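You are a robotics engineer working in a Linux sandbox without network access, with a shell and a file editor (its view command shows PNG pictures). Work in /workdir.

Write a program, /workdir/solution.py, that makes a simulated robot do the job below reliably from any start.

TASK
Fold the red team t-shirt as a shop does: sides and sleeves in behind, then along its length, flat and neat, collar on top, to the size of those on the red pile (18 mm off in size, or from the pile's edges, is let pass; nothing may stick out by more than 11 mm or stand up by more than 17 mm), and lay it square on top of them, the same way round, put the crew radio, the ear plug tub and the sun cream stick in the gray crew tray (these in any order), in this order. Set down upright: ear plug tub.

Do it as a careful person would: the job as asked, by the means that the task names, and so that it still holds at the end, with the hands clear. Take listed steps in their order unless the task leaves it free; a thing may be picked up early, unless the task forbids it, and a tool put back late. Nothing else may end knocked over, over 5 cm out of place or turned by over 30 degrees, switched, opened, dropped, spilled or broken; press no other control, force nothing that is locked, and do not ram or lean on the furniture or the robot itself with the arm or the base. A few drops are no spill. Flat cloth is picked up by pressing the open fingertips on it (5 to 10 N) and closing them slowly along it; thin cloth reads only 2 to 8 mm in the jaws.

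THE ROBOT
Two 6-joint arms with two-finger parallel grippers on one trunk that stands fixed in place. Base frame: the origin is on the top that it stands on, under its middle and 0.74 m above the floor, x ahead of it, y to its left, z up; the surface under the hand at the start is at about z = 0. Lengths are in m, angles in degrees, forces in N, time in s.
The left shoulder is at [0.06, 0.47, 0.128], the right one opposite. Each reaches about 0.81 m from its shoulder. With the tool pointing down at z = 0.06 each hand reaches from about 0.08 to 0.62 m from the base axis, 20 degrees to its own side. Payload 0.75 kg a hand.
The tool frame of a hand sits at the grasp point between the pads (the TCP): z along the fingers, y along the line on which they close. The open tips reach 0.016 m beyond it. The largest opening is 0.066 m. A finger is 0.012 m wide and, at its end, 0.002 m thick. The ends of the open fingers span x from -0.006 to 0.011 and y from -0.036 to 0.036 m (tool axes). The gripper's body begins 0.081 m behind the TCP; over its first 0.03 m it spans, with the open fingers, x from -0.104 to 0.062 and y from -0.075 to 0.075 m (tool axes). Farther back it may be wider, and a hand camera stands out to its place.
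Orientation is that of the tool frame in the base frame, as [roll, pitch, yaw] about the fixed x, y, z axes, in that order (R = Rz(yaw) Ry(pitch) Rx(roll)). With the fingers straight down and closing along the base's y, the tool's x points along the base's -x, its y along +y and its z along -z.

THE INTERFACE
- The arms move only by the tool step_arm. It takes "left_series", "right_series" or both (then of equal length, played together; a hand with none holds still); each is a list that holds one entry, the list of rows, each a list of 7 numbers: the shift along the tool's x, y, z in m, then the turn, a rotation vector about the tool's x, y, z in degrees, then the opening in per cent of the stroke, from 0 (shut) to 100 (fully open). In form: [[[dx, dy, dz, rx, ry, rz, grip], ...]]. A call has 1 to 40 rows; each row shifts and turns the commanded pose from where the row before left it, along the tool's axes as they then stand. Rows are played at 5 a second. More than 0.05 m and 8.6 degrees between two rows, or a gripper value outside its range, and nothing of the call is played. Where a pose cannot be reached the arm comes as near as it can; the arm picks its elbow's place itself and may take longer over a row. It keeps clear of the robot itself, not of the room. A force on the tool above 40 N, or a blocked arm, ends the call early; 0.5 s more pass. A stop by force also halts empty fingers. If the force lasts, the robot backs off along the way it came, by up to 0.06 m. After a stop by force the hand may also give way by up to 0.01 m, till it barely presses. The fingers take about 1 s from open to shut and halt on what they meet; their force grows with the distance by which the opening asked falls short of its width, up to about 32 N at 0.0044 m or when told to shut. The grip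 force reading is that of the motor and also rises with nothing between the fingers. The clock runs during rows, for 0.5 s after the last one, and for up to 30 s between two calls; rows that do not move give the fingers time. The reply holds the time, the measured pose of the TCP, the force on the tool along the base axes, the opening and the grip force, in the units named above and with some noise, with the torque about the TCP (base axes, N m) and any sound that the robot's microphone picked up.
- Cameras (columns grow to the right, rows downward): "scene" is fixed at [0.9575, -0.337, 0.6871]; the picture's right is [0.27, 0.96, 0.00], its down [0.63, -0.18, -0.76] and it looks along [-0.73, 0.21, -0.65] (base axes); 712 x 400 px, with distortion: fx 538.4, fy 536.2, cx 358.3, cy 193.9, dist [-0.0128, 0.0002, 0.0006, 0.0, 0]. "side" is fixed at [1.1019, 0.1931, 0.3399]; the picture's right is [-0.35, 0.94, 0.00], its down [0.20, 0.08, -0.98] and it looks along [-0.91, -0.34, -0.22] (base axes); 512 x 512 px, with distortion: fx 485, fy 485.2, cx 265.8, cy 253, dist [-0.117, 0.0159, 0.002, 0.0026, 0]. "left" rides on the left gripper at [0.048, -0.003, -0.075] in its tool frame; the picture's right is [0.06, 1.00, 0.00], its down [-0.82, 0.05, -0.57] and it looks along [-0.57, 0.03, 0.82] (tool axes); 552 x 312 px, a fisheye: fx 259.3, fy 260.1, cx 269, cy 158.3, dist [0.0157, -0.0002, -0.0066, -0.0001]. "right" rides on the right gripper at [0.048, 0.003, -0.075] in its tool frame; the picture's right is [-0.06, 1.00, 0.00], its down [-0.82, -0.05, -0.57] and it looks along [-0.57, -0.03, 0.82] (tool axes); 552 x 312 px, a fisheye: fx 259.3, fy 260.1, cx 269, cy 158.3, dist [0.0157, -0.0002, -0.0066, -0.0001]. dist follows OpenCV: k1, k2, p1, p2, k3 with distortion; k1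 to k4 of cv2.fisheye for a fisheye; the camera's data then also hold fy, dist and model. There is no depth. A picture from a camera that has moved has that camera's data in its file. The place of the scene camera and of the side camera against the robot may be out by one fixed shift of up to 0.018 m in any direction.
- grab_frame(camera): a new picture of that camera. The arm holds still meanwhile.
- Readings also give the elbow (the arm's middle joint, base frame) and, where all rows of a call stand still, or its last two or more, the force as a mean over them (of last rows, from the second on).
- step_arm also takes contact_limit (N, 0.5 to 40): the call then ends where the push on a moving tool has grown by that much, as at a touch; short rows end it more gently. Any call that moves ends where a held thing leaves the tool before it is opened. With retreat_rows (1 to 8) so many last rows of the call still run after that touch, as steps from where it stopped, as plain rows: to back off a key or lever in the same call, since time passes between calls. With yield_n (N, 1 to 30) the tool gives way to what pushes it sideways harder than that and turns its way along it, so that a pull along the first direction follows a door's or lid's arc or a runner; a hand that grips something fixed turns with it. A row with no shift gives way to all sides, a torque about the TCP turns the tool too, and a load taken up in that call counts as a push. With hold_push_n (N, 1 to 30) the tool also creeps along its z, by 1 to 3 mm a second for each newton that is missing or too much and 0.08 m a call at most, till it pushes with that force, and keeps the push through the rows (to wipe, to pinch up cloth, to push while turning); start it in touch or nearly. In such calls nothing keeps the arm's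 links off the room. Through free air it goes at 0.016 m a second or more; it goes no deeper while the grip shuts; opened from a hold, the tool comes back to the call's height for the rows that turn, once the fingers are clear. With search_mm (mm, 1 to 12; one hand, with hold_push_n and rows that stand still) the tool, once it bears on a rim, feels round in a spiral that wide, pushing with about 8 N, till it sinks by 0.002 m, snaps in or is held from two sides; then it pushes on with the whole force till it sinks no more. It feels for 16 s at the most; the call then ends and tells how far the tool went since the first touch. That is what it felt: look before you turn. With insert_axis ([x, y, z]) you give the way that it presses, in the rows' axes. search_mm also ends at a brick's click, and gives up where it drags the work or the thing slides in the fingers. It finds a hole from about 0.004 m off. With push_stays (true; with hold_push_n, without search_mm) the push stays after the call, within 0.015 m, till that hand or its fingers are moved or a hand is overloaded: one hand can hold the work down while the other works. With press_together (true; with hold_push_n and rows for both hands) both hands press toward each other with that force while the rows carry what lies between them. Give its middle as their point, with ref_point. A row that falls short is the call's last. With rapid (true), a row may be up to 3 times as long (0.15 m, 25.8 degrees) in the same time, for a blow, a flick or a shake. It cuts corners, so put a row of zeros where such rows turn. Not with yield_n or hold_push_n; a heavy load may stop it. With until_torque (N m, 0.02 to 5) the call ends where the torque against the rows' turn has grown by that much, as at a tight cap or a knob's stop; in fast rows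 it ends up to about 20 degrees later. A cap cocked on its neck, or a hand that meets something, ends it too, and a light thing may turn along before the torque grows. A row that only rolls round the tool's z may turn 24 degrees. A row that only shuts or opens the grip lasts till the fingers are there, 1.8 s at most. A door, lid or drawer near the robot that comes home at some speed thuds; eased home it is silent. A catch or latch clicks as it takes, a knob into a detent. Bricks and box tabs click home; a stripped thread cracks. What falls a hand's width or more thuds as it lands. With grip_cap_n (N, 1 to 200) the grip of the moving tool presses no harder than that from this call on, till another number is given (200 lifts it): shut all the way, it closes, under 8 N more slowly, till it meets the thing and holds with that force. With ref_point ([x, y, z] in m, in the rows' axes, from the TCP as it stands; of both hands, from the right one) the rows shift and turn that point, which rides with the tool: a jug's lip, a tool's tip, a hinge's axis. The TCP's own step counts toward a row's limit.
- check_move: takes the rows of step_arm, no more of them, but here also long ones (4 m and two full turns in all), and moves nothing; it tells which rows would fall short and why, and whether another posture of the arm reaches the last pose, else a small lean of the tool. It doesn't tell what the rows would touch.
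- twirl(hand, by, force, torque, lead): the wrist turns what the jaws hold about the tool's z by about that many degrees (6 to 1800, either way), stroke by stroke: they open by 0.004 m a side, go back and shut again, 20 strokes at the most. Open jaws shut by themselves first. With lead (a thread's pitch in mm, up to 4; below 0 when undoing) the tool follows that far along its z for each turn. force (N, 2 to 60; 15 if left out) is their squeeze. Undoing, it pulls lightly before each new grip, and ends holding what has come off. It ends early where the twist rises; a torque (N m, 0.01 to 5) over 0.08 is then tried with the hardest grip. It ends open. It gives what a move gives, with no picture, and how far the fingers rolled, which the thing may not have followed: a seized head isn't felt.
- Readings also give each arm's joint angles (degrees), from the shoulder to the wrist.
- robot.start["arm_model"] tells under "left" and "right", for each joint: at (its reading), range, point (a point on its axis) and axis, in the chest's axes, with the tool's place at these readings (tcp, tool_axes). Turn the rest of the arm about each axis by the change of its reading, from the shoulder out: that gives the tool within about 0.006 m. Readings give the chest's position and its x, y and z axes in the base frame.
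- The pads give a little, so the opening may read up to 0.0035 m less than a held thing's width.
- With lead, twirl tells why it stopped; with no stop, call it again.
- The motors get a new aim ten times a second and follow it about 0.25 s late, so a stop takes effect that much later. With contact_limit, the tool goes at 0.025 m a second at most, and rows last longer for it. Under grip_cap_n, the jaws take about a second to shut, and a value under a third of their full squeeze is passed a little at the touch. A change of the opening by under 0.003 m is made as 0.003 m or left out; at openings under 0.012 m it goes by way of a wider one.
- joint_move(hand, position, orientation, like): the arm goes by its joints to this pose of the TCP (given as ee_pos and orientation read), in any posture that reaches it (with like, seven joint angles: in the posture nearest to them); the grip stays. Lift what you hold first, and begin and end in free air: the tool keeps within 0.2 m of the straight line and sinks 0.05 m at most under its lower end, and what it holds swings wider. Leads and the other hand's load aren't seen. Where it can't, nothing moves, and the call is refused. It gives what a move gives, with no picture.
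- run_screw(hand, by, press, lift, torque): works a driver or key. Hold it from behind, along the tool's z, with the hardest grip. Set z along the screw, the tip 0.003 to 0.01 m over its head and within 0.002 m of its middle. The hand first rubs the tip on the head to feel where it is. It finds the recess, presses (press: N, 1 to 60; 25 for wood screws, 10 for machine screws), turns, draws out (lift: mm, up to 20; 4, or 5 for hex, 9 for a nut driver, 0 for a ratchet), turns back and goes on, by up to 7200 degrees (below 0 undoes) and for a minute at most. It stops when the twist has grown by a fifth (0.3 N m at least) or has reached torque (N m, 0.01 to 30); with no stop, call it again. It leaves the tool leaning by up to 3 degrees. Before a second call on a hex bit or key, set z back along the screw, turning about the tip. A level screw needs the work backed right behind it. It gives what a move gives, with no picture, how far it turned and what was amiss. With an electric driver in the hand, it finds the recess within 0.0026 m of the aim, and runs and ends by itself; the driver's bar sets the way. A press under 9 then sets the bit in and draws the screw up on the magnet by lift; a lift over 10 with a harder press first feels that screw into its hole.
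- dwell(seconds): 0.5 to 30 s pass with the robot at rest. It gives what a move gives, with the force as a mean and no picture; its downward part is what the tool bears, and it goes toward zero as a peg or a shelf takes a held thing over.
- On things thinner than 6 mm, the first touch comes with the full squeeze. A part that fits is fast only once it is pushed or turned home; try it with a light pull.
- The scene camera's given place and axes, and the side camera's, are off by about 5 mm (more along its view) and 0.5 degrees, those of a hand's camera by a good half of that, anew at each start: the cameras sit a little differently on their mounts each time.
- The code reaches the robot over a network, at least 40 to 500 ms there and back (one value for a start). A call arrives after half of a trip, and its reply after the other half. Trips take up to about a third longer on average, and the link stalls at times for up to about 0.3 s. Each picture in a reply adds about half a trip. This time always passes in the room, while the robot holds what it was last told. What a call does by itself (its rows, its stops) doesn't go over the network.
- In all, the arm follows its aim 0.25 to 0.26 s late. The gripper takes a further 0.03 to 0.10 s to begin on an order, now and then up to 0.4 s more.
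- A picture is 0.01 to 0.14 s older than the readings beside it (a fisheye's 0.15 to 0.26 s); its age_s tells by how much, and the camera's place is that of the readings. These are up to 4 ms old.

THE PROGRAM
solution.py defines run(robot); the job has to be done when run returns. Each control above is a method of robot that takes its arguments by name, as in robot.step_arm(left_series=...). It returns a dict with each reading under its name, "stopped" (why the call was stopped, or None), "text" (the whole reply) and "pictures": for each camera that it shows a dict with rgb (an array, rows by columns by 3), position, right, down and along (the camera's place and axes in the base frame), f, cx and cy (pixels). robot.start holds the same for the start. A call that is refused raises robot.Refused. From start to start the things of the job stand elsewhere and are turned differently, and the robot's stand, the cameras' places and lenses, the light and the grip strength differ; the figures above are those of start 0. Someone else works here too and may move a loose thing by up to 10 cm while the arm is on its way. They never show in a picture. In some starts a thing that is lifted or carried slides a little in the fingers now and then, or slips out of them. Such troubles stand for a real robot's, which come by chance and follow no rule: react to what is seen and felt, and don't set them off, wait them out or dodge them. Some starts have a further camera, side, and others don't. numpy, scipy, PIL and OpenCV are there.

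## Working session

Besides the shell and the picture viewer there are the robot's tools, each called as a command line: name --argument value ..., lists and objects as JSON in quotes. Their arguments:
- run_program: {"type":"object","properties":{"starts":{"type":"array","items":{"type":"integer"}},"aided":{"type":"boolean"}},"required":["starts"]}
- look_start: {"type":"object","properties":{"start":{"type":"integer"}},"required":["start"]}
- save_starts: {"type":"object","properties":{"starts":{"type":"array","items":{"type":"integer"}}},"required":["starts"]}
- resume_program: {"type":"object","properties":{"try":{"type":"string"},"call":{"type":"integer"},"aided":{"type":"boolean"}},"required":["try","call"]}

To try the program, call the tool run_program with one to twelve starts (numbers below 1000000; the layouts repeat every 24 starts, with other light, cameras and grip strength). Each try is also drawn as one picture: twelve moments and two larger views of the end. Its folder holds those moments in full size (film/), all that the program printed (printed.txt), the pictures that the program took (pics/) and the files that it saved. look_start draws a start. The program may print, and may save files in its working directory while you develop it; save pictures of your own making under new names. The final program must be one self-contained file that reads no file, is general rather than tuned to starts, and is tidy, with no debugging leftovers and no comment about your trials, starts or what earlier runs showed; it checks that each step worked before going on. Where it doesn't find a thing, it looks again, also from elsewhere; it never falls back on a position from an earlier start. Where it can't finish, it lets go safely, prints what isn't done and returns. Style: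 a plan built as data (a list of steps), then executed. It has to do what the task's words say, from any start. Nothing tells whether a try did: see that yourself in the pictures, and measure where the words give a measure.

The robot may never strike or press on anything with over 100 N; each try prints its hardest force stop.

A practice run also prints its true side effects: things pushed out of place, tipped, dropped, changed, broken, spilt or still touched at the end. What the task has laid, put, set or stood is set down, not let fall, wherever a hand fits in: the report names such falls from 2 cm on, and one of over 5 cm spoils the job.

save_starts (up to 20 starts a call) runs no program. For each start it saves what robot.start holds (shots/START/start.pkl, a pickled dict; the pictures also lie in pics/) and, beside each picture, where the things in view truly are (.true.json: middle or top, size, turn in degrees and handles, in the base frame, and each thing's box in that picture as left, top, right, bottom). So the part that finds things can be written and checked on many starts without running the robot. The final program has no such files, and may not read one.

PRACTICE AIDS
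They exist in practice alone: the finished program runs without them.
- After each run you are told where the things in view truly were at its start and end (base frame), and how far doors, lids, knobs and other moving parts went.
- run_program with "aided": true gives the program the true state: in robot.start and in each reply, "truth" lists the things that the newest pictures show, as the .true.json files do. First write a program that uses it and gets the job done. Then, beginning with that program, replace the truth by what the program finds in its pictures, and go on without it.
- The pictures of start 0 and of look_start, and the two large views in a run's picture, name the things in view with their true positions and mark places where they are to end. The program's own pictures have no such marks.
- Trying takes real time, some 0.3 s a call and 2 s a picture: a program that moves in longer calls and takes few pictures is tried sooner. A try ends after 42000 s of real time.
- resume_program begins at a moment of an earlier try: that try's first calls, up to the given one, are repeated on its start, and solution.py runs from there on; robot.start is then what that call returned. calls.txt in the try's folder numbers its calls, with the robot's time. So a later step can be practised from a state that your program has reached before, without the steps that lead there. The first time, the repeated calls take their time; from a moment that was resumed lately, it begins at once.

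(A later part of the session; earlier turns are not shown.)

```bash
cd /workdir && cat src/30_vision.py src/40_calibrate.py
```

```text
# ---------------------------------------------------------------- pictures

Colour = namedtuple("Colour", "hue hue_spread saturation value dark_channel contrast")
RED = Colour(-3, 13, (0.36, 1), (0.15, 2), 1, 1.25)
ORANGE = Colour(18, 7, (0.5, 1), (0.25, 2), 2, 1.7)
YELLOW = Colour(49, 10, (0.45, 1), (0.3, 2), 2, 1.3)
BLUE = Colour(225, 25, (0.33, 1), (0.16, 2), 0, 1.7)
GRAY = Colour(222, 45, (0.04, 0.25), (0.22, 0.8), 1, 1.15)


class View:
    """A picture with its camera, whose place is corrected by what is known of the errors."""

    def __init__(self, rig, camera, picture):
        self.rig, self.camera, self.picture = rig, camera, picture
        rgb = cv2.GaussianBlur(picture["rgb"].astype(np.float32), (0, 0), 0.8)
        self.rgb = rgb / np.median(rgb[rgb.min(-1) >= np.percentile(rgb.min(-1), 85)], 0)   # the table is white
        self.hsv = cv2.cvtColor(self.rgb, cv2.COLOR_RGB2HSV)
        self.given = (np.asarray(picture["position"], float),
                      np.column_stack([picture["right"], picture["down"], picture["along"]]))
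        if camera in HANDS:
            arm = rig.arms[camera]
            tcp, axes = arm.read(rig.reply)
            self.joints = arm.inverse(tcp, axes)
            self.given = axes.T @ (self.given[0] - tcp), axes.T @ self.given[1]
        self.focal = np.array([picture["f"], picture.get("fy", picture["f"])])
        self.centre = np.array([picture["cx"], picture["cy"]])
        self.lens = np.asarray(picture.get("dist", np.zeros(5)), float)
        self.fisheye = picture.get("model") == "fisheye"

    def place(self, errors=None):
        """The camera's true position and axes."""
        position, axes = self.given
        if self.camera not in HANDS:
            errors = self.rig.scene_errors if errors is None else errors
            return position + errors[:3], axes @ turn(errors[3:])
        arm = self.rig.arms[self.camera]
        errors = arm.errors if errors is None else errors
        tcp, tool = arm.true_tcp(self.joints, errors)
        return tcp + tool @ (position + errors[9:12]), tool @ turn(errors[12:15]) @ axes

    def rays(self, pixels):
        """Unit rays through pixels, in the camera's axes."""
        flat = (np.asarray(pixels, float).reshape(-1, 2) - self.centre) / self.focal
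        if not len(flat):
            return np.zeros((0, 3))
        if not self.fisheye:
            flat = cv2.undistortPoints(flat[:, None], np.eye(3), self.lens)[:, 0]
            return unit(np.c_[flat, np.ones(len(flat))])
        angle = radius = np.linalg.norm(flat, axis=1)
        for _ in range(6):
            angle = radius / np.polyval([*self.lens[3::-1], 1], angle ** 2)
        return np.c_[unit(flat) * np.sin(angle)[:, None], np.cos(angle)]

    def pixels(self, points):
        """Pixels of points in the base frame; far outside the picture for those behind the camera."""
        position, axes = self.place()
        own = (np.asarray(points, float) - position) @ axes
        angle = np.arctan2(np.linalg.norm(own[..., :2], axis=-1), own[..., 2])[..., None]
        if self.fisheye:
            flat = unit(own[..., :2]) * angle * np.polyval([*self.lens[3::-1], 1], angle ** 2)
        else:
            k1, k2, p1, p2, k3 = self.lens
            a, b = np.moveaxis(own[..., :2] / np.maximum(own[..., 2:], 1e-3), -1, 0)
            r2 = a * a + b * b
            gain = np.polyval([k3, k2, k1, 1], r2)
            flat = np.stack([a * gain + 2 * p1 * a * b + p2 * (r2 + 2 * a * a),
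                             b * gain + 2 * p2 * a * b + p1 * (r2 + 2 * b * b)], -1)
        return np.where(angle < (1.3 if self.fisheye else 0.85), flat * self.focal + self.centre, -1e4)

    def on_level(self, rays, z, errors=None):
        """Where rays meet the level z."""
        position, axes = self.place(errors)
        rays = rays @ axes.T
        return position[:2] + rays[:, :2] * ((z - position[2]) / np.minimum(rays[:, 2], -0.02))[:, None]

    def sample(self, image, points):
        """Values of an image of this view at points of the base frame; 0 outside it."""
        pixels = self.pixels(points).astype(np.float32)
        return cv2.remap(image.astype(np.float32), pixels[..., 0], pixels[..., 1], cv2.INTER_LINEAR)

    def pale(self):
        return (self.hsv[..., 1] < 0.2) & (self.hsv[..., 2] > 0.45)

    def mask(self, colour):
        """Where the picture has this colour, with what the colour encloses."""
        hue, saturation, value = np.moveaxis(self.hsv, -1, 0)
        inside = np.abs((hue - colour.hue + 180) % 360 - 180) < colour.hue_spread
        for level, (low, high) in ((saturation, colour.saturation), (value, colour.value)):
            inside &= (low <= level) & (level <= high)
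        return ndimage.binary_fill_holes(ndimage.binary_opening(inside))

    def edge(self, colour):
        """Pixels, to a fraction, where a colour ends against something paler, and their outward ways."""
        mask = self.mask(colour)
        contours = cv2.findContours(mask.astype(np.uint8), cv2.RETR_EXTERNAL, cv2.CHAIN_APPROX_NONE)[0]
        pixels = np.vstack([np.zeros((0, 2), int)] + [c[:, 0] for c in contours if len(c) > 30])
        slope = np.gradient(cv2.GaussianBlur(mask.astype(np.float32), (0, 0), 2.0))
        outward = -unit(np.stack(slope[::-1], -1)[pixels[:, 1], pixels[:, 0]])
        steps = np.arange(-5, 6.01, 0.25)
        across = pixels[:, None] + steps[:, None] * outward[:, None]
        light = ndimage.map_coordinates(self.rgb[..., colour.dark_channel], [across[..., 1], across[..., 0]], order=1)
        inside, outside = light[:, :8], light[:, -10:]
        clear = ((outside.mean(1) > np.maximum(0.33, colour.contrast * inside.mean(1))) & (inside.min(1) > 0)
                 & (outside.min(1) > 0.8 * outside.mean(1)))
        rise = np.gradient(light, axis=1)
        rise = np.maximum(rise - 0.5 * rise.max(1, keepdims=True), 0)
        return (pixels + outward * ((rise * steps).sum(1) / (rise.sum(1) + 1e-9))[:, None])[clear], outward[clear]


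def look_from(rig, poses):
    """Bring the hands to these poses and take a picture with each."""
    rig.move({hand: [pose] for hand, pose in poses.items()}, speed=TRAVEL, rest=2)
    return [rig.look(hand) for hand in poses]


# ---------------------------------------------------------------- outlines
# An outline has one row for each corner, clockwise as seen from above:
# its place, and the lowest and highest level at which the thing is that wide.

Fit = namedtuple("Fit", "values misfit seen")


def prism(corners, low, high):
    return np.c_[corners, np.broadcast_to([low, high], (len(corners), 2))]


def placed(outline, frame):
    return np.c_[frame.to_table(outline[:, :2]), outline[:, 2:]]


def match_outline(views, colour, outline, yaws, taken=()):
    """The rough place of a large thing and how well it matches there, 1 at best.

    It is not sought inside the outlines that other things have taken.
    """
    step, corner, half = 0.005, np.array([-0.5, -1.2]), 110
    x, y = np.meshgrid(corner[0] + step * np.arange(360), corner[1] + step * np.arange(480), indexing="ij")
    grid = np.stack([x, y, np.full_like(x, outline[:, 3].mean())], -1)
    evidence = np.clip(sum(view.sample(np.where(view.mask(colour), 1, -1 * view.pale()), grid) for view in views), -1, 1)

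    def filled(image, cells, value):
        return cv2.fillPoly(image, [np.round(cells[:, ::-1]).astype(np.int32)], value)

    for other in taken:
        filled(evidence, (other[:, :2] - corner) / step, -1)
    matches = []
    for yaw in yaws:
        inside = filled(np.zeros((2 * half, 2 * half), np.float32), placed(outline, Frame(0, 0, yaw))[:, :2] / step + half, 1)
        template = 2 * inside - cv2.dilate(inside, np.ones((9, 9), np.uint8))
        scores = cv2.matchTemplate(evidence, template, cv2.TM_CCORR) / np.abs(template).sum()
        cell = np.array(np.unravel_index(scores.argmax(), scores.shape))
        matches.append((Frame(*(corner + step * (cell + half)), yaw), scores.max()))
    return max(matches, key=lambda match: match[1])


def fit_outline(views, colour, outline_for, start, spread):
    """Fit the values of outline_for to where the colour ends in the views.

    Also gives the median misfit in mm and the share of the outline that is seen where it should be.
    """
    level, edges = outline_for(start)[:, 2:].mean(), []
    for view in views:
        pixels, outward = view.edge(colour)
        rays = view.rays(pixels)
        points = view.on_level(rays, level)
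        outward = unit(view.on_level(view.rays(pixels + outward), level) - points)
        keep = rays @ view.place()[1][2] < -0.5
        edges.append((view, rays[keep], points[keep], outward[keep]))

    def normals(outline):
        return unit(np.roll(outline, -1, 0) - outline)[:, 1::-1] * [-1, 1]

    def pairs_at(values):
        outline = outline_for(values)
        levels = np.minimum(outline, np.roll(outline, -1, 0))[:, 2:]
        sides, crossings = [], []
        for view, rays, points, outward in edges:
            distances = side_distances(points, outline[:, :2]) + (outward @ normals(outline[:, :2]).T < 0.7)
            keep, side = distances.min(1) < 0.035, distances.argmin(1)
            sides.append(side[keep])
            crossings.append(np.stack([view.on_level(rays[keep], z) for z in levels[side[keep]].T], 1))
        return np.concatenate(sides), np.concatenate(crossings)

    def residuals_for(values):
        side, crossings = pairs_at(values)

        def residuals(values):
            corners = outline_for(values)[:, :2]
            return 1000 * ((crossings - corners[side, None]) * normals(corners)[side, None]).sum(-1).min(1)
        return residuals

    values, misfit = robust_fit(residuals_for, start, spread, [20, 20, 14, 10, 7, 5, 4, 3, 2, 2, 1.5, 1.5])
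    close = pairs_at(values)[1][np.abs(misfit) < 4].reshape(-1, 2)
    if len(close) < 20:
        return Fit(values, np.inf, 0.0)
    gaps = np.linalg.norm(points_along(outline_for(values)[:, :2])[:, None] - close, axis=-1).min(1)
    return Fit(values, np.median(np.abs(misfit)), np.mean(gaps < 0.006))


def fit_place(views, colour, outline, guess):
    """Fit a rigid outline. The fit's values are its frame."""
    fit = fit_outline(views, colour, lambda values: placed(outline, Frame(*values)), astuple(guess), [0.03, 0.03, 20])
    return fit._replace(values=Frame(*fit.values))


# ---------------------------------------------------------------- the shirt as it lies

# One half of the shirt's pattern: u from the collar's tips to the hem, v across.
HALF_PATTERN = np.array([(0.0175, 0), (0.0155, 0.0241), (0.0088, 0.0469), (0, 0.0573), (0.0125, 0.0705),
                         (0.0503, 0.1688), (0.1198, 0.2854), (0.2239, 0.2199), (0.2067, 0.182), (0.5036, 0.182)])
SHIRT_LENGTH, BODY_HALF_WIDTH = HALF_PATTERN[-1]
SLEEVE_HALF_WIDTH = HALF_PATTERN[:, 1].max()
SHOULDER_U = 0.025
CLOTH_Z = 0.003
FOLD_HEIGHT = 0.016


@dataclass
class Shirt:
    """The shirt on a level, with its frame between the collar's tips.

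    edges holds for each side that is folded in (1 left, -1 right) how far its fold lies
    from the frame's axis at the shoulder, half way down and at the far end.
    """
    frame: Frame
    length: float = SHIRT_LENGTH
    edges: dict = field(default_factory=dict)
    skew: float = 0.0
    level: float = 0.0

    def stations(self):
        return np.linspace(SHOULDER_U, self.length, 3)

    def edge(self, side, u):
        return np.interp(u, self.stations(), self.edges[side])

    def own_outline(self):
        doubled = self.length < 0.75 * SHIRT_LENGTH
        halves = []
        for side in (1, -1):
            half = prism(HALF_PATTERN, CLOTH_Z, CLOTH_Z)
            if side in self.edges:
                top = FOLD_HEIGHT * (2 if doubled else 1) - 0.006
                half = np.vstack([half[:5], prism(np.c_[self.stations(), self.edges[side]], 0.006, top)])
            half[-1, 0] = self.length + side * self.skew
            halves.append(half * [1, side, 1, 1] + [0, 0, self.level, self.level])
        return np.vstack([halves[0], halves[1][:0:-1]])

    def outline(self):
        return placed(self.own_outline(), self.frame)

    def values(self):
        return np.concatenate([astuple(self.frame), [self.length, self.skew], *self.edges.values()])

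    def with_values(self, values):
        return replace(self, frame=Frame(*values[:3]), length=values[3], skew=values[4],
                       edges=dict(zip(self.edges, values[5:].reshape(-1, 3))))

    def centred(self):
        """The same shirt with its axis midway between two side folds."""
        if len(self.edges) < 2:
            return self
        line = np.polyfit(self.stations(), (self.edges[1] - self.edges[-1]) / 2, 1)
        frame = Frame(*self.frame.at(0, line[1])[:2], self.frame.yaw + np.degrees(line[0]))
        edges = {side: edge - side * np.polyval(line, self.stations()) for side, edge in self.edges.items()}
        return replace(self, frame=frame, edges=edges, skew=self.skew + line[0] * self.edges[1][-1])


def fit_shirt(views, guess):
    """Fit the place and the folds of a shirt. The fit's values are that shirt."""
    spread = [0.02, 0.02, 4, 0.02, 0.004] + [0.008] * 3 * len(guess.edges)
    fit = fit_outline(views, RED, lambda values: guess.with_values(values).outline(), guess.values(), spread)
    return fit._replace(values=guess.with_values(fit.values).centred())


def find_shirt(job, expected):
    """Look at the shirt from both sides, and from elsewhere if need be, and note how it lies."""
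    rig, views = job.rig, []
    for shift, height, yaw in ((0, 0.22, 90), (-0.08, 0.26, 50), (0.06, 0.18, 100)):
        poses = {}
        for hand, arm in rig.arms.items():
            v = 0.06 + (expected.edges[arm.side][1] if arm.side in expected.edges else BODY_HALF_WIDTH)
            poses[hand] = Pose(expected.frame.at(expected.length / 2 + shift, arm.side * v, height),
                               tool_axes(expected.frame.yaw - arm.side * yaw, 8), STROKE)
        views += look_from(rig, poses)
        fit = fit_shirt(views, expected)
        if fit.seen < 0.6:
            yaws = expected.frame.yaw + np.arange(-20, 21, 4)
            frame, _ = match_outline(views, RED, expected.own_outline(), yaws, [placed(PILE_OUTLINE, job.pile)])
            fit = fit_shirt(views, replace(expected, frame=frame))
        if fit.seen >= 0.6:
            job.shirt = fit.values
            return job.shirt
    raise Failed("the shirt does not have the outline that it should have")


# ---------------------------------------------------------------- calibration on the open shirt

# Looks for the left hand, mirrored for the right: u, v, height, yaw, lean, roll.
SEARCH_LOOKS = [(0.20, 0.18, 0.24, -20, -10, 0), (0.34, 0.24, 0.26, -60, -5, 0), (0.20, 0.36, 0.28, 0, -10, 0)]
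CALIBRATION_LOOKS = [(0.10, 0.14, 0.22, 0, -15, 0), (0.16, 0.20, 0.13, 35, 0, 0), (0.05, 0.06, 0.08, 0, 0, 0),
                     (0.16, 0.16, 0.12, -40, 0, 22), (0.26, 0.20, 0.17, -85, 0, 0), (0.36, 0.22, 0.10, -110, 10, 0),
                     (0.38, 0.16, 0.09, -20, 15, -20), (0.30, 0.14, 0.18, 10, 5, 0)]


def look_with_each_hand(rig, frame, looks):
    views = []
    for hand, arm in rig.arms.items():
        for u, v, z, yaw, lean, roll in looks:
            axes = tool_axes(frame.yaw + yaw * arm.side, lean, roll * arm.side)
            views += look_from(rig, {hand: Pose(frame.at(u, v * arm.side, z), axes, STROKE)})
        rig.park([hand])
    return views


def calibrate(rig, views, rough):
    """Fit the open shirt's frame and the errors of both arms and the scene camera to the shirt's outline."""
    count, pattern = len(Arm.ERROR_SPREAD), Shirt(rough).own_outline()[:, :2]
    share = {"left": slice(3, 3 + count), "right": slice(3 + count, 3 + 2 * count), "scene": slice(3 + 2 * count, None)}
    edges = [(view, view.rays(view.edge(RED)[0][::4])) for view in views]

    def residuals_for(x):
        pairs = []
        for view, rays in edges:
            errors = x[share[view.camera]]
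            distances = side_distances(Frame(*x[:3]).to_own(view.on_level(rays, CLOTH_Z, errors)), pattern)
            keep = (distances.min(1) < 0.04) & (rays @ view.place(errors)[1][2] < -0.35)
            pairs.append((view, rays[keep], distances.argmin(1)[keep]))

        def residuals(x):
            corners = np.c_[Frame(*x[:3]).to_table(pattern), np.full(len(pattern), CLOTH_Z)]
            out = []
            for view, rays, side in pairs:
                position, axes = view.place(x[share[view.camera]])
                planes = unit(np.cross(corners - position, np.roll(corners, -1, 0) - position)) @ axes
                out.append((rays * planes[side]).sum(1) * view.focal[0])
            return np.concatenate(out)
        return residuals

    spread = np.r_[0.05, 0.05, 5, Arm.ERROR_SPREAD, Arm.ERROR_SPREAD, [0.012] * 3, [0.5] * 3]
    start = np.r_[astuple(rough), np.zeros(len(spread) - 3)]
    x, misfit = robust_fit(residuals_for, start, spread, [16, 16, 12, 8, 8, 6, 4, 4, 3, 2, 2, 1.5, 1, 1, 0.7, 0.7, 0.7])
    if len(misfit) < 400 or np.median(np.abs(misfit)) > 0.5:
        return None
    rig.scene_errors = x[share["scene"]]
    for arm in rig.arms.values():
        joints = arm.joints_for(arm.pose)
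        arm.errors = x[share[arm.name]]
        tcp, axes = arm.true_tcp(joints)
        arm.pose = Pose(tcp + TIP * axes[:, 2], axes, arm.pose.opening)
    return Frame(*x[:3])


def find_open_shirt(job):
    rig, base = job.rig, Frame(0, 0, 0)
    for hand, arm in rig.arms.items():
        rig.jump(hand, arm.rest_pose)
    for look in SEARCH_LOOKS:
        views = [rig.look("scene")] + look_with_each_hand(rig, base, [look])
        rough, score = match_outline(views, RED, Shirt(base).own_outline(), range(-30, 31, 3))
        frame = score > 0.5 and calibrate(rig, views + look_with_each_hand(rig, rough, CALIBRATION_LOOKS), rough)
        if frame:
            job.shirt = Shirt(frame)
            return
    raise Failed("no open shirt is to be seen")
```

```bash
cd /workdir && cat src/50_fold.py src/60_pile.py
```

```text
# ---------------------------------------------------------------- folding

FOLDED_LENGTH = 0.254
# For each side, from the shirt's axis, at the shoulder and at the hem. The outer flap's fold opens a little when lifted.
FOLD_LINE = {-1: np.array([0.102, 0.096]), 1: np.array([0.093, 0.096])}
FOLDED_EDGE = np.array([0.104, 0.100, 0.099])   # where a folded side ends: at the shoulder, half way, at the hem
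COLLAR_X = 0.07                 # as near as the hands can work beside the trunk
AXIS_Y = {-1: -0.016, 1: 0.03}  # after each side fold, so that both hands reach the next grips
LAYING_DRAG = np.array([0.025, 0.045])          # keeps the body taut, off the flap, while that is laid
CREEP = 0.016                   # how far a fold ends beyond the fingertips that laid it
UNROLLING = 0.33                # the share of a drag by which the other side's fold rolls open
CLOTH_IN_JAWS = 0.002


def in_turn(points):
    """Way points that name both hands' poses, as one way for each hand."""
    return {hand: [point[hand] for point in points] for hand in points[0]}


def closing(pose):
    """Rows that shut the fingers slowly. The hand stirs a little, so that no row waits for the fingers."""
    rows = [pose._replace(opening=opening) for opening in np.arange(pose.opening - 0.007, 0.0125, -0.007)]
    return rows + [rows[-1]._replace(opening=0, tip=rows[-1].tip + 0.0002 * (-1) ** i * UP) for i in range(4)]


def work_cloth(rig, rows):
    """Play rows, and tell whether these hands then have cloth.

    One layer that escapes the jaws stops the robot; it goes on as long as they hold more.
    """
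    while True:
        stop = rig.play(rows)
        held = all(rig.width(hand) >= CLOTH_IN_JAWS for hand in rows)
        if stop and "left the tool" not in stop.reason:
            raise Blocked(f"the move ended early: {stop.reason}")
        if not stop or not held:
            return held
        rows = stop.rows_left


def carry(rig, way, **pace):
    if not work_cloth(rig, rig.route(in_turn(way), **pace)):
        raise Failed("the shirt has slipped out of the fingers")


def check_unmoved(job, views):
    """Look for the shirt anew if these views have it elsewhere than it was."""
    before = job.shirt
    frame, _ = match_outline(views + [job.rig.look("scene")], RED, before.own_outline(), [before.frame.yaw],
                             [placed(PILE_OUTLINE, job.pile)])
    if np.abs(before.frame.to_own(frame.at(0, 0))).max() > 0.018:
        if np.abs(find_shirt(job, replace(before, frame=frame)).outline() - before.outline()).max() > 0.018:
            raise Moved("the shirt keeps being moved")
        job.shirt = before


def pinch(job, grips, opening):
    """Press the open fingertips on the cloth and close them slowly along it, harder if that brings up nothing."""
    rig = job.rig
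    check_unmoved(job, look_from(rig, {hand: Pose(grip.tip + 0.10 * UP, grip.axes, STROKE) for hand, grip in grips.items()}))
    depth = 0.006
    for _ in range(4):
        rig.move({hand: [Pose(grip.tip + 0.022 * UP, grip.axes, opening)] for hand, grip in grips.items()}, speed=0.2, rest=1)
        rows = rig.route({hand: [Pose(grip.tip - depth * UP, grip.axes)] for hand, grip in grips.items()}, speed=0.05, rest=1)
        rows = {hand: poses + closing(poses[-1]) for hand, poses in rows.items()}
        rows = rig.route({hand: [Pose(grip.tip + 0.008 * UP)] for hand, grip in grips.items()}, speed=0.05, rest=1, start=rows)
        try:
            if work_cloth(rig, rows):
                return
        except Blocked:
            continue
        depth = min(depth + 0.0045, 0.015)
        grips = {hand: grip for hand, grip in grips.items() if rig.width(hand) < CLOTH_IN_JAWS}
    raise Failed("the cloth does not come up between the fingers")


def leave_fold(rig, outward):
    """Let go of a fold that has been laid down, away from the cloth."""
    rig.move({hand: [Pose(arm.pose.tip + away * outward + rise * UP, None, opening)
                     for away, rise, opening in ((0.004, 0, 0.019), (0.012, 0, 0.026), (0.022, 0.006, None),
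                                                 (0.03, 0.03, None), (0.025, 0.12, None))]
              for hand, arm in rig.arms.items()}, speed=0.12)
    rig.park()


def draw_near(job):
    """Slide the open shirt toward the robot under the fingertips, to leave room for the pile beyond it."""
    rig = job.rig
    for _ in range(3):
        frame = job.shirt.frame
        goal = Frame(min(frame.x, COLLAR_X), np.clip(frame.y, 0, 0.1), np.clip(frame.yaw, -2, 2))
        if np.all(np.abs(np.subtract(astuple(frame), astuple(goal))) < [0.015, 0.012, 3]):
            return
        way = [{hand: Pose(place.at(0.12, 0.12 * arm.side, z), tool_axes(place.yaw), STROKE) for hand, arm in rig.arms.items()}
               for place, z in ((frame, 0.1), (frame, 0.02), (frame, -0.003), (goal, -0.003), (goal, 0.02), (goal, 0.1))]
        rig.move(in_turn(way[:2]), speed=TRAVEL)
        rig.move(in_turn(way[2:5]), speed=0.06)
        rig.move(in_turn(way[5:]), speed=TRAVEL)
        find_shirt(job, Shirt(goal))
    raise Failed("the shirt does not slide")


def fold_side(job, side):
    """Lift the fold line at shoulder and hem till side and sleeve hang, then lay the line outward over them."""
    if not job.shirt.edges:
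        draw_near(job)
    rig, shirt, frame = job.rig, job.shirt, job.shirt.frame
    shoulder_u, hem_u = 0.055, SHIRT_LENGTH - 0.039
    drag = max(side * (AXIS_Y[side] - frame.y) - CREEP, *LAYING_DRAG)
    line = FOLD_LINE[side]
    if shirt.edges:
        line = line + np.clip((FOLDED_EDGE - shirt.edges[-side])[::2], -0.008, 0.008) - UNROLLING * (drag - 0.04)
    flap = [SLEEVE_HALF_WIDTH, BODY_HALF_WIDTH] - line
    height, travel = flap + [0.012, 0.035], flap + [0.022, 0.06]
    hands = HANDS[::-side]      # at the shoulder, at the hem
    spots = [frame.at(u, side * v, CLOTH_Z) for u, v in zip((shoulder_u, hem_u), line)]
    leans = [rig.arms[hand].lean_to_reach(spot, frame.yaw) for hand, spot in zip(hands, spots)]

    def taut(inward, z, slack, roll):
        """Both hands, with the fold line stretched between them."""
        v = side * (line - inward)
        run = np.sqrt((hem_u - shoulder_u + 0.003 - 0.6 * slack) ** 2 - (v[1] - v[0]) ** 2 - (z[1] - z[0]) ** 2)
        tilt, yaw = np.degrees(np.arctan2([z[0] - z[1], v[1] - v[0]], run)) + [0, frame.yaw]
        return {hands[0]: Pose(frame.at(hem_u + slack - run, v[0], z[0]), tool_axes(yaw, leans[0] - tilt)),
                hands[1]: Pose(frame.at(hem_u + slack, v[1], z[1]), tool_axes(yaw, leans[1] - tilt / 2, -side * roll))}

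    pinch(job, {hand: Pose(spot, tool_axes(frame.yaw, lean)) for hand, spot, lean in zip(hands, spots, leans)}, 0.04)
    up = [taut((travel - LAYING_DRAG) * share ** 1.6, 0.011 + (height - 0.011) * share, 0.005 * share, 30 * share)
          for share in (0.2, 0.45, 0.72, 1)]
    down = [taut(travel * (1 - out) - LAYING_DRAG, height + (0.013 - height) * sunk, 0.005 * (1 - out), 30 * min(1, 2.4 - 2 * out))
            for out, sunk in ((0.12, 0.14), (0.4, 0.62), (0.6, 0.76), (0.8, 0.88), (1, 1))]
    carry(rig, up, speed=0.17, rest=1)
    carry(rig, down + [taut(-drag, np.full(2, 0.013), 0, 12)], speed=0.15)
    leave_fold(rig, heading(frame.yaw + side * 90))
    find_shirt(job, replace(shirt, frame=frame.shifted(0, side * (drag + CREEP)), edges={**shirt.edges, side: FOLDED_EDGE}))


# The stroke that gathers the lower half under the upper one: the fold's way along the shirt, and its height.
GATHERING_STROKE = [(-0.025, 0.04), (-0.07, 0.09), (-0.135, 0.118), (-0.235, 0.125), (-0.14, 0.118), (-0.065, 0.08),
                    (-0.028, 0.035), (-0.017, 0.02)]


def across(rig, shirt, frame, along, z, spread=0.0):
    """Both hands on a line across the shirt, each near its side and closing along the shirt."""
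    return {hand: Pose(frame.at(along, arm.side * (shirt.edge(arm.side, FOLDED_LENGTH) - 0.02 + spread), z),
                       tool_axes(frame.yaw - 90 * arm.side, 33)) for hand, arm in rig.arms.items()}


def fold_length(job):
    """Lift the shirt across its middle, draw the lower half in behind the upper one and lay the fold down again."""
    rig, shirt, frame = job.rig, job.shirt, job.shirt.frame
    pinch(job, across(rig, shirt, frame, FOLDED_LENGTH, CLOTH_Z), 0.05)
    carry(rig, [across(rig, shirt, frame, FOLDED_LENGTH + along, z, 0.002) for along, z in GATHERING_STROKE], speed=0.17)
    leave_fold(rig, heading(frame.yaw))
    edges = {side: shirt.edge(side, np.linspace(SHOULDER_U, FOLDED_LENGTH, 3)) + 0.002 for side in shirt.edges}
    find_shirt(job, Shirt(frame.shifted(0.01), FOLDED_LENGTH - 0.01, edges))


# ---------------------------------------------------------------- the pile
# The pile stands where only the left hand reaches. It is pushed to where both do, and back afterwards.

PILE_OUTLINE = prism([(-0.111, 0.094), (-0.088, 0.104), (0.02, 0.104), (0.110, 0.093), (0.116, 0.02), (0.106, -0.096),
                      (-0.04, -0.105), (-0.090, -0.104), (-0.100, -0.089), (-0.119, -0.089)], 0.008, 0.031)
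PILE_HEIGHT = 0.041
PILE_OFFSET = 0.005             # of its outline's origin beyond the middle of its top
PILE_GAP = 0.025                # left between the shirt's fold and the pile
# A face to push on: the way in which that moves the pile, how far from its middle the fingertips then are,
# and how far before it they come down.
Face = namedtuple("Face", "way depth gap")
LEFT_FACE, RIGHT_FACE = Face(-93, 0.106, 0.02), Face(95, 0.099, 0.02)
NEAR_FACE, FAR_FACE = Face(0, 0.122, 0.02), Face(178, 0.127, 0.03)
# A push: its length, the way's bend (1/m) at its start and end, and by how many degrees the way slants to the face.
Push = namedtuple("Push", "length first last slant")
PUSH_STATIONS = 10
FETCHING_PUSH, RETURNING_PUSH = 0.12, 0.19      # the longest between two looks
TURNING_ARM = 0.011             # a push this far beside the middle bends the pile's way by 1/m
# The fingertips push as low as they can, since higher up they climb the pile's sloping sides.
PUSH_CLEARANCE = 0.002
TIP_CORNERS = np.array([-0.002, 0.0085])        # along the tool's x
PILE_LOOKS = [(0.26, 0.45, 0.28, 0), (0.28, 0.28, 0.28, -10), (0.32, 0.58, 0.26, 10)]


def look_over(rig, frame, hand="left"):
    """A picture with all of the pile in it."""
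    way = frame.at(0, 0) - rig.arms[hand].shoulder
    yaw, far = np.degrees(np.arctan2(way[1], way[0])), np.clip(np.hypot(*way[:2]) - 0.36, 0, 0.25)
    tip = frame.at(0, 0, 0.28 - 0.12 * far) - (0.08 + 0.36 * far) * heading(yaw)
    return look_from(rig, {hand: Pose(tip, tool_axes(yaw, 92 * far - 15), STROKE)})


def on_pile(shirt, pile):
    """The shirt as it would lie square on the pile."""
    return replace(shirt, frame=pile.shifted(-PILE_OFFSET - shirt.length / 2), level=PILE_HEIGHT)


def fit_pile(job, views, guess):
    """Fit the pile's frame, by the shirt's outline once that lies on top."""
    if not job.shirt.level:
        return fit_place(views, RED, PILE_OUTLINE, guess)
    fit = fit_shirt(views, on_pile(job.shirt, guess))
    return fit._replace(values=fit.values.frame.shifted(PILE_OFFSET + fit.values.length / 2))


def find_pile(job):
    """Look down on the pile where it is thought to be, or else search for it."""
    rig = job.rig
    taken = [] if job.shirt.level else [job.shirt.outline()]
    for look in [None] * bool(job.pile) + PILE_LOOKS:
        guess = job.pile
        if look:
            views = look_from(rig, {"left": Pose(np.array(look[:3]), tool_axes(look[3], -10), STROKE)})
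            guess, score = match_outline(views, RED, PILE_OUTLINE, range(-45, 46, 5), taken)
            if score < 0.45:
                continue
        fit = fit_pile(job, look_over(rig, guess), guess)
        if fit.seen > 0.45:
            job.pile = fit.values
            return job.pile
    raise Failed("the pile is not to be seen")


def note_pile(job):
    job.pile_home = find_pile(job)
    job.rig.park(["left"])


def pushed_along(pile, face, push):
    """The frames through which a push on one face moves the pile."""
    share = np.linspace(0, 1, PUSH_STATIONS + 1)
    yaws = pile.yaw + np.degrees(push.length * (push.first * share + (push.last - push.first) * share ** 2 / 2))
    way = np.radians((yaws[1:] + yaws[:-1]) / 2 + face.way + push.slant)
    x, y = np.cumsum(np.c_[[pile.x, pile.y], np.stack([np.cos(way), np.sin(way)]) * push.length / PUSH_STATIONS], 1)
    return [Frame(*values) for values in zip(x, y, yaws)]


def plan_push(pile, face, cost):
    """The push whose frames have the least cost, the shorter and straighter the better."""
    def effort(values):
        push = Push(*values)
        return cost(pushed_along(pile, face, push)) + push.length * (1 + (push.first ** 2 + push.last ** 2) / 4 + push.slant ** 2 / 25)

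    starts = [(length, first, last, 1) for length in np.arange(0.02, 0.55, 0.04) for first in (-3, -1, 1, 3) for last in (-3, -1, 1, 3)]
    bounds = [(0, 0.55), (-4, 4), (-4, 4), (-7, 7)]
    return Push(*optimize.minimize(effort, min(starts, key=effort), bounds=bounds, method="L-BFGS-B").x)


def at_face(job, hand, face, pile, aside, gap=0.0):
    """The pose with both open fingertips at the foot of a face, or None if that is out of reach."""
    arm, yaw = job.rig.arms[hand], pile.yaw + face.way
    foot = pile.at(0, 0, PUSH_CLEARANCE + job.push_lift) - (face.depth + gap) * heading(yaw) - aside * heading(yaw + 90)
    best_lean = 18 if face is LEFT_FACE and not job.shirt.level else 28
    for lean in sorted(range(8, 51, 2), key=lambda lean: abs(lean - best_lean)):
        axes = tool_axes(yaw - 180, -lean) if face is FAR_FACE else tool_axes(yaw, lean)
        pose = Pose(foot - min(TIP_CORNERS * axes[2, 0]) * UP, axes, STROKE)
        if arm.reaches(pose):
            return pose
    return None


def pushing_way(job, face, push):
    """The hand that gets farther with a push and its poses, from just before the face on. None if neither reaches."""
    frames = pushed_along(job.pile, face, push)
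    best_aside = TURNING_ARM * (push.first + push.last) / 2 + face.depth * np.tan(np.radians(push.slant))
    for aside in np.clip(best_aside + np.array([0, -0.02, 0.02, -0.04, 0.04, -0.07, 0.07]), -0.05, 0.05):
        ways = {hand: list(takewhile(bool, [at_face(job, hand, face, frames[0], aside, face.gap)]
                                     + [at_face(job, hand, face, frame, aside) for frame in frames])) for hand in HANDS}
        hand = max(HANDS, key=lambda hand: len(ways[hand]))
        if len(ways[hand]) > 3:
            return hand, ways[hand]
    return None


def push_pile(job, face, push, longest):
    """Do the first part of a push and look where the pile has got to."""
    rig, share = job.rig, min(1, longest / max(push.length, 0.001))
    push = push._replace(length=share * push.length, last=push.first + share * (push.last - push.first))
    frames, found = pushed_along(job.pile, face, push), pushing_way(job, face, push)
    if not found:
        raise Failed("no hand reaches the side of the pile")
    hand, (start, *way) = found
    if hand == "right":
        rig.park(["left"])
    rig.move({hand: [start._replace(tip=start.tip + 0.12 * UP), start._replace(tip=start.tip + 0.03 * UP)]}, speed=0.2)
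    stop = rig.play(rig.route({hand: [start] + way}, speed=0.08))
    tip = rig.where(hand).tip
    caught = stop and np.linalg.norm(tip - start.tip) < face.gap + 0.03
    job.push_lift = min(job.push_lift + 0.002, 0.006) if caught else 0
    job.pile = frames[min(range(len(way)), key=lambda i: np.linalg.norm(way[i].tip - tip))]
    back = -0.02 * heading(job.pile.yaw + face.way)
    rig.move({hand: [Pose(tip + back + 0.008 * UP), Pose(tip + back + 0.12 * UP)]}, speed=0.2)
    if hand == "right" or stop:
        rig.park([hand])
    find_pile(job)


def fetch_pile(job):
    """Push the pile round the gathered shirt till it stands in line with it, just beyond its fold."""
    shirt = job.shirt
    job.pile_home = find_pile(job)
    goal = shirt.frame.shifted(shirt.length + PILE_GAP + 0.118)
    keep_clear = points_along(shirt.outline()[:, :2], 40)

    def crowding(frames):
        room = min((np.abs(pile.to_own(keep_clear)) - [0.118, 0.105]).max(1).min() for pile in frames[2::2])
        return (max(0, 0.018 - room) / 0.003) ** 2

    def toward(goal, *passes):
        return lambda frames: off_by(frames[-1], goal, *passes) + crowding(frames)

    corner = Frame(*goal.at(0.004, 0.265)[:2], goal.yaw + 4)
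    for _ in range(16):
        along, aside = goal.to_own(job.pile.at(0, 0))
        if along < 0.05 and abs(aside) < 0.008 and abs(job.pile.yaw - goal.yaw) < 4.5:
            return job.rig.park(["left"])
        if aside > 0.285:
            face, cost = LEFT_FACE, toward(corner, 0.04, 0.005, 4)
        elif aside > 0.22 and along < -0.005:
            face, cost = NEAR_FACE, toward(corner, 0.005, 0.03, 3)
        else:
            face, cost = LEFT_FACE if aside > 0 else RIGHT_FACE, toward(goal, 0.012, 0.004, 2)
        push_pile(job, face, plan_push(job.pile, face, cost), FETCHING_PUSH)
    raise Failed("the pile does not get in line with the shirt")


# The fold's way onto the pile, one point a row: along the pile from its middle, and the height.
# It climbs steeply, so as not to shove the pile's top shirt along, and briskly, so that the side folds stay shut.
LAYING_STROKE = [(-0.152, 0.035), (-0.146, 0.058), (-0.136, 0.083), (-0.124, 0.108), (-0.114, 0.132), (-0.104, 0.155),
                 (-0.096, 0.176), (-0.087, 0.218), (-0.077, 0.261), (-0.05, 0.252), (-0.02, 0.228), (0.006, 0.203),
                 (0.029, 0.182), (0.051, 0.157), (0.069, 0.132), (0.082, 0.109), (0.092, 0.089), (0.099, 0.074), (0.103, 0.06)]


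def check_on_pile(job):
    views = look_from(job.rig, {hand: Pose(job.pile.at(-0.15, 0.11 * arm.side, 0.2), tool_axes(job.pile.yaw), STROKE)
                                for hand, arm in job.rig.arms.items()})
    job.rig.park()
    fit = fit_shirt(views, job.shirt)
    job.shirt = fit.values
    corners = job.pile.shifted(-PILE_OFFSET).to_own(job.shirt.outline())
    if fit.seen < 0.5 or np.abs(np.r_[corners.max(0), -corners.min(0)] - [0.122, 0.1075] * 2).max() > 0.018:
        raise Failed("the shirt does not lie square on the pile")


def lay_on_pile(job):
    """Draw the fold up over the pile to its far edge. The near edge smooths out the lower half."""
    rig, pile = job.rig, job.pile
    shirt = find_shirt(job, job.shirt)
    room = shirt.frame.to_own(pile.at(-NEAR_FACE.depth, 0))[0]
    pinch(job, across(rig, shirt, shirt.frame, min(shirt.length - 0.014, room - 0.026), CLOTH_Z + 0.004), 0.04)
    carry(rig, [across(rig, shirt, pile, along, z, 0.002) for along, z in LAYING_STROKE], speed=0.245, turn_speed=42)
    leave_fold(rig, heading(pile.yaw))
    job.shirt = on_pile(replace(shirt, edges=dict.fromkeys(shirt.edges, FOLDED_EDGE), skew=0), pile)
    check_on_pile(job)


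def smooth_shoulders(job, u=0.068):
    """Stroke outward over the shoulders with the open fingertips, which lays down a side fold that stands up."""
    rig, frame, z = job.rig, job.shirt.frame, PILE_HEIGHT + 0.024
    way = [{hand: Pose(frame.at(u, arm.side * v, z + rise), tool_axes(frame.yaw - 90 * arm.side, 38), 0.06)
            for hand, arm in rig.arms.items()} for v, rise in ((0.06, 0.065), (0.06, 0.01), (0.06, 0), (0.135, 0), (0.17, 0.065))]
    rig.move(in_turn(way[:2]), speed=TRAVEL)
    rig.move(in_turn(way[2:4]), speed=0.08)
    rig.move(in_turn(way[4:]), speed=TRAVEL)
    rig.park()
    check_on_pile(job)


def return_pile(job):
    home = job.pile_home

    def cost(frames):
        return off_by(frames[-1], home, 0.008, 0.008, 4)

    for _ in range(16):
        if off_by(job.pile, home, 0.011, 0.011, 5) < 1:
            break
        beyond_reach = next((way for way in np.arange(0, 0.3, 0.01)
                             if at_face(job, "left", RIGHT_FACE, job.pile.shifted(0, way), 0, RIGHT_FACE.gap)), 0)
        if beyond_reach:
            face, push = RIGHT_FACE, Push(beyond_reach + 0.035, 0.6, 0.6, 3)
        else:
            choices = [(face, plan_push(job.pile, face, cost)) for face in (RIGHT_FACE, FAR_FACE, LEFT_FACE)]
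            face, push = min((choice for choice in choices if pushing_way(job, *choice)), default=(RIGHT_FACE, Push(0, 0, 0, 0)),
                             key=lambda choice: cost(pushed_along(job.pile, *choice)))
            if cost(pushed_along(job.pile, face, push)) > cost([job.pile]) - 0.8:
                break
        # No hand gets at the near face there, so the pile must not be pushed too far in.
        push_pile(job, face, push, max(0.025, 0.7 * push.length) if face is FAR_FACE else RETURNING_PUSH)
    job.rig.park(["left"])
    if np.hypot(job.pile.x - home.x, job.pile.y - home.y) > 0.04 or abs(job.pile.yaw - home.yaw) > 25:
        raise Failed("the pile is not back in its place")
```

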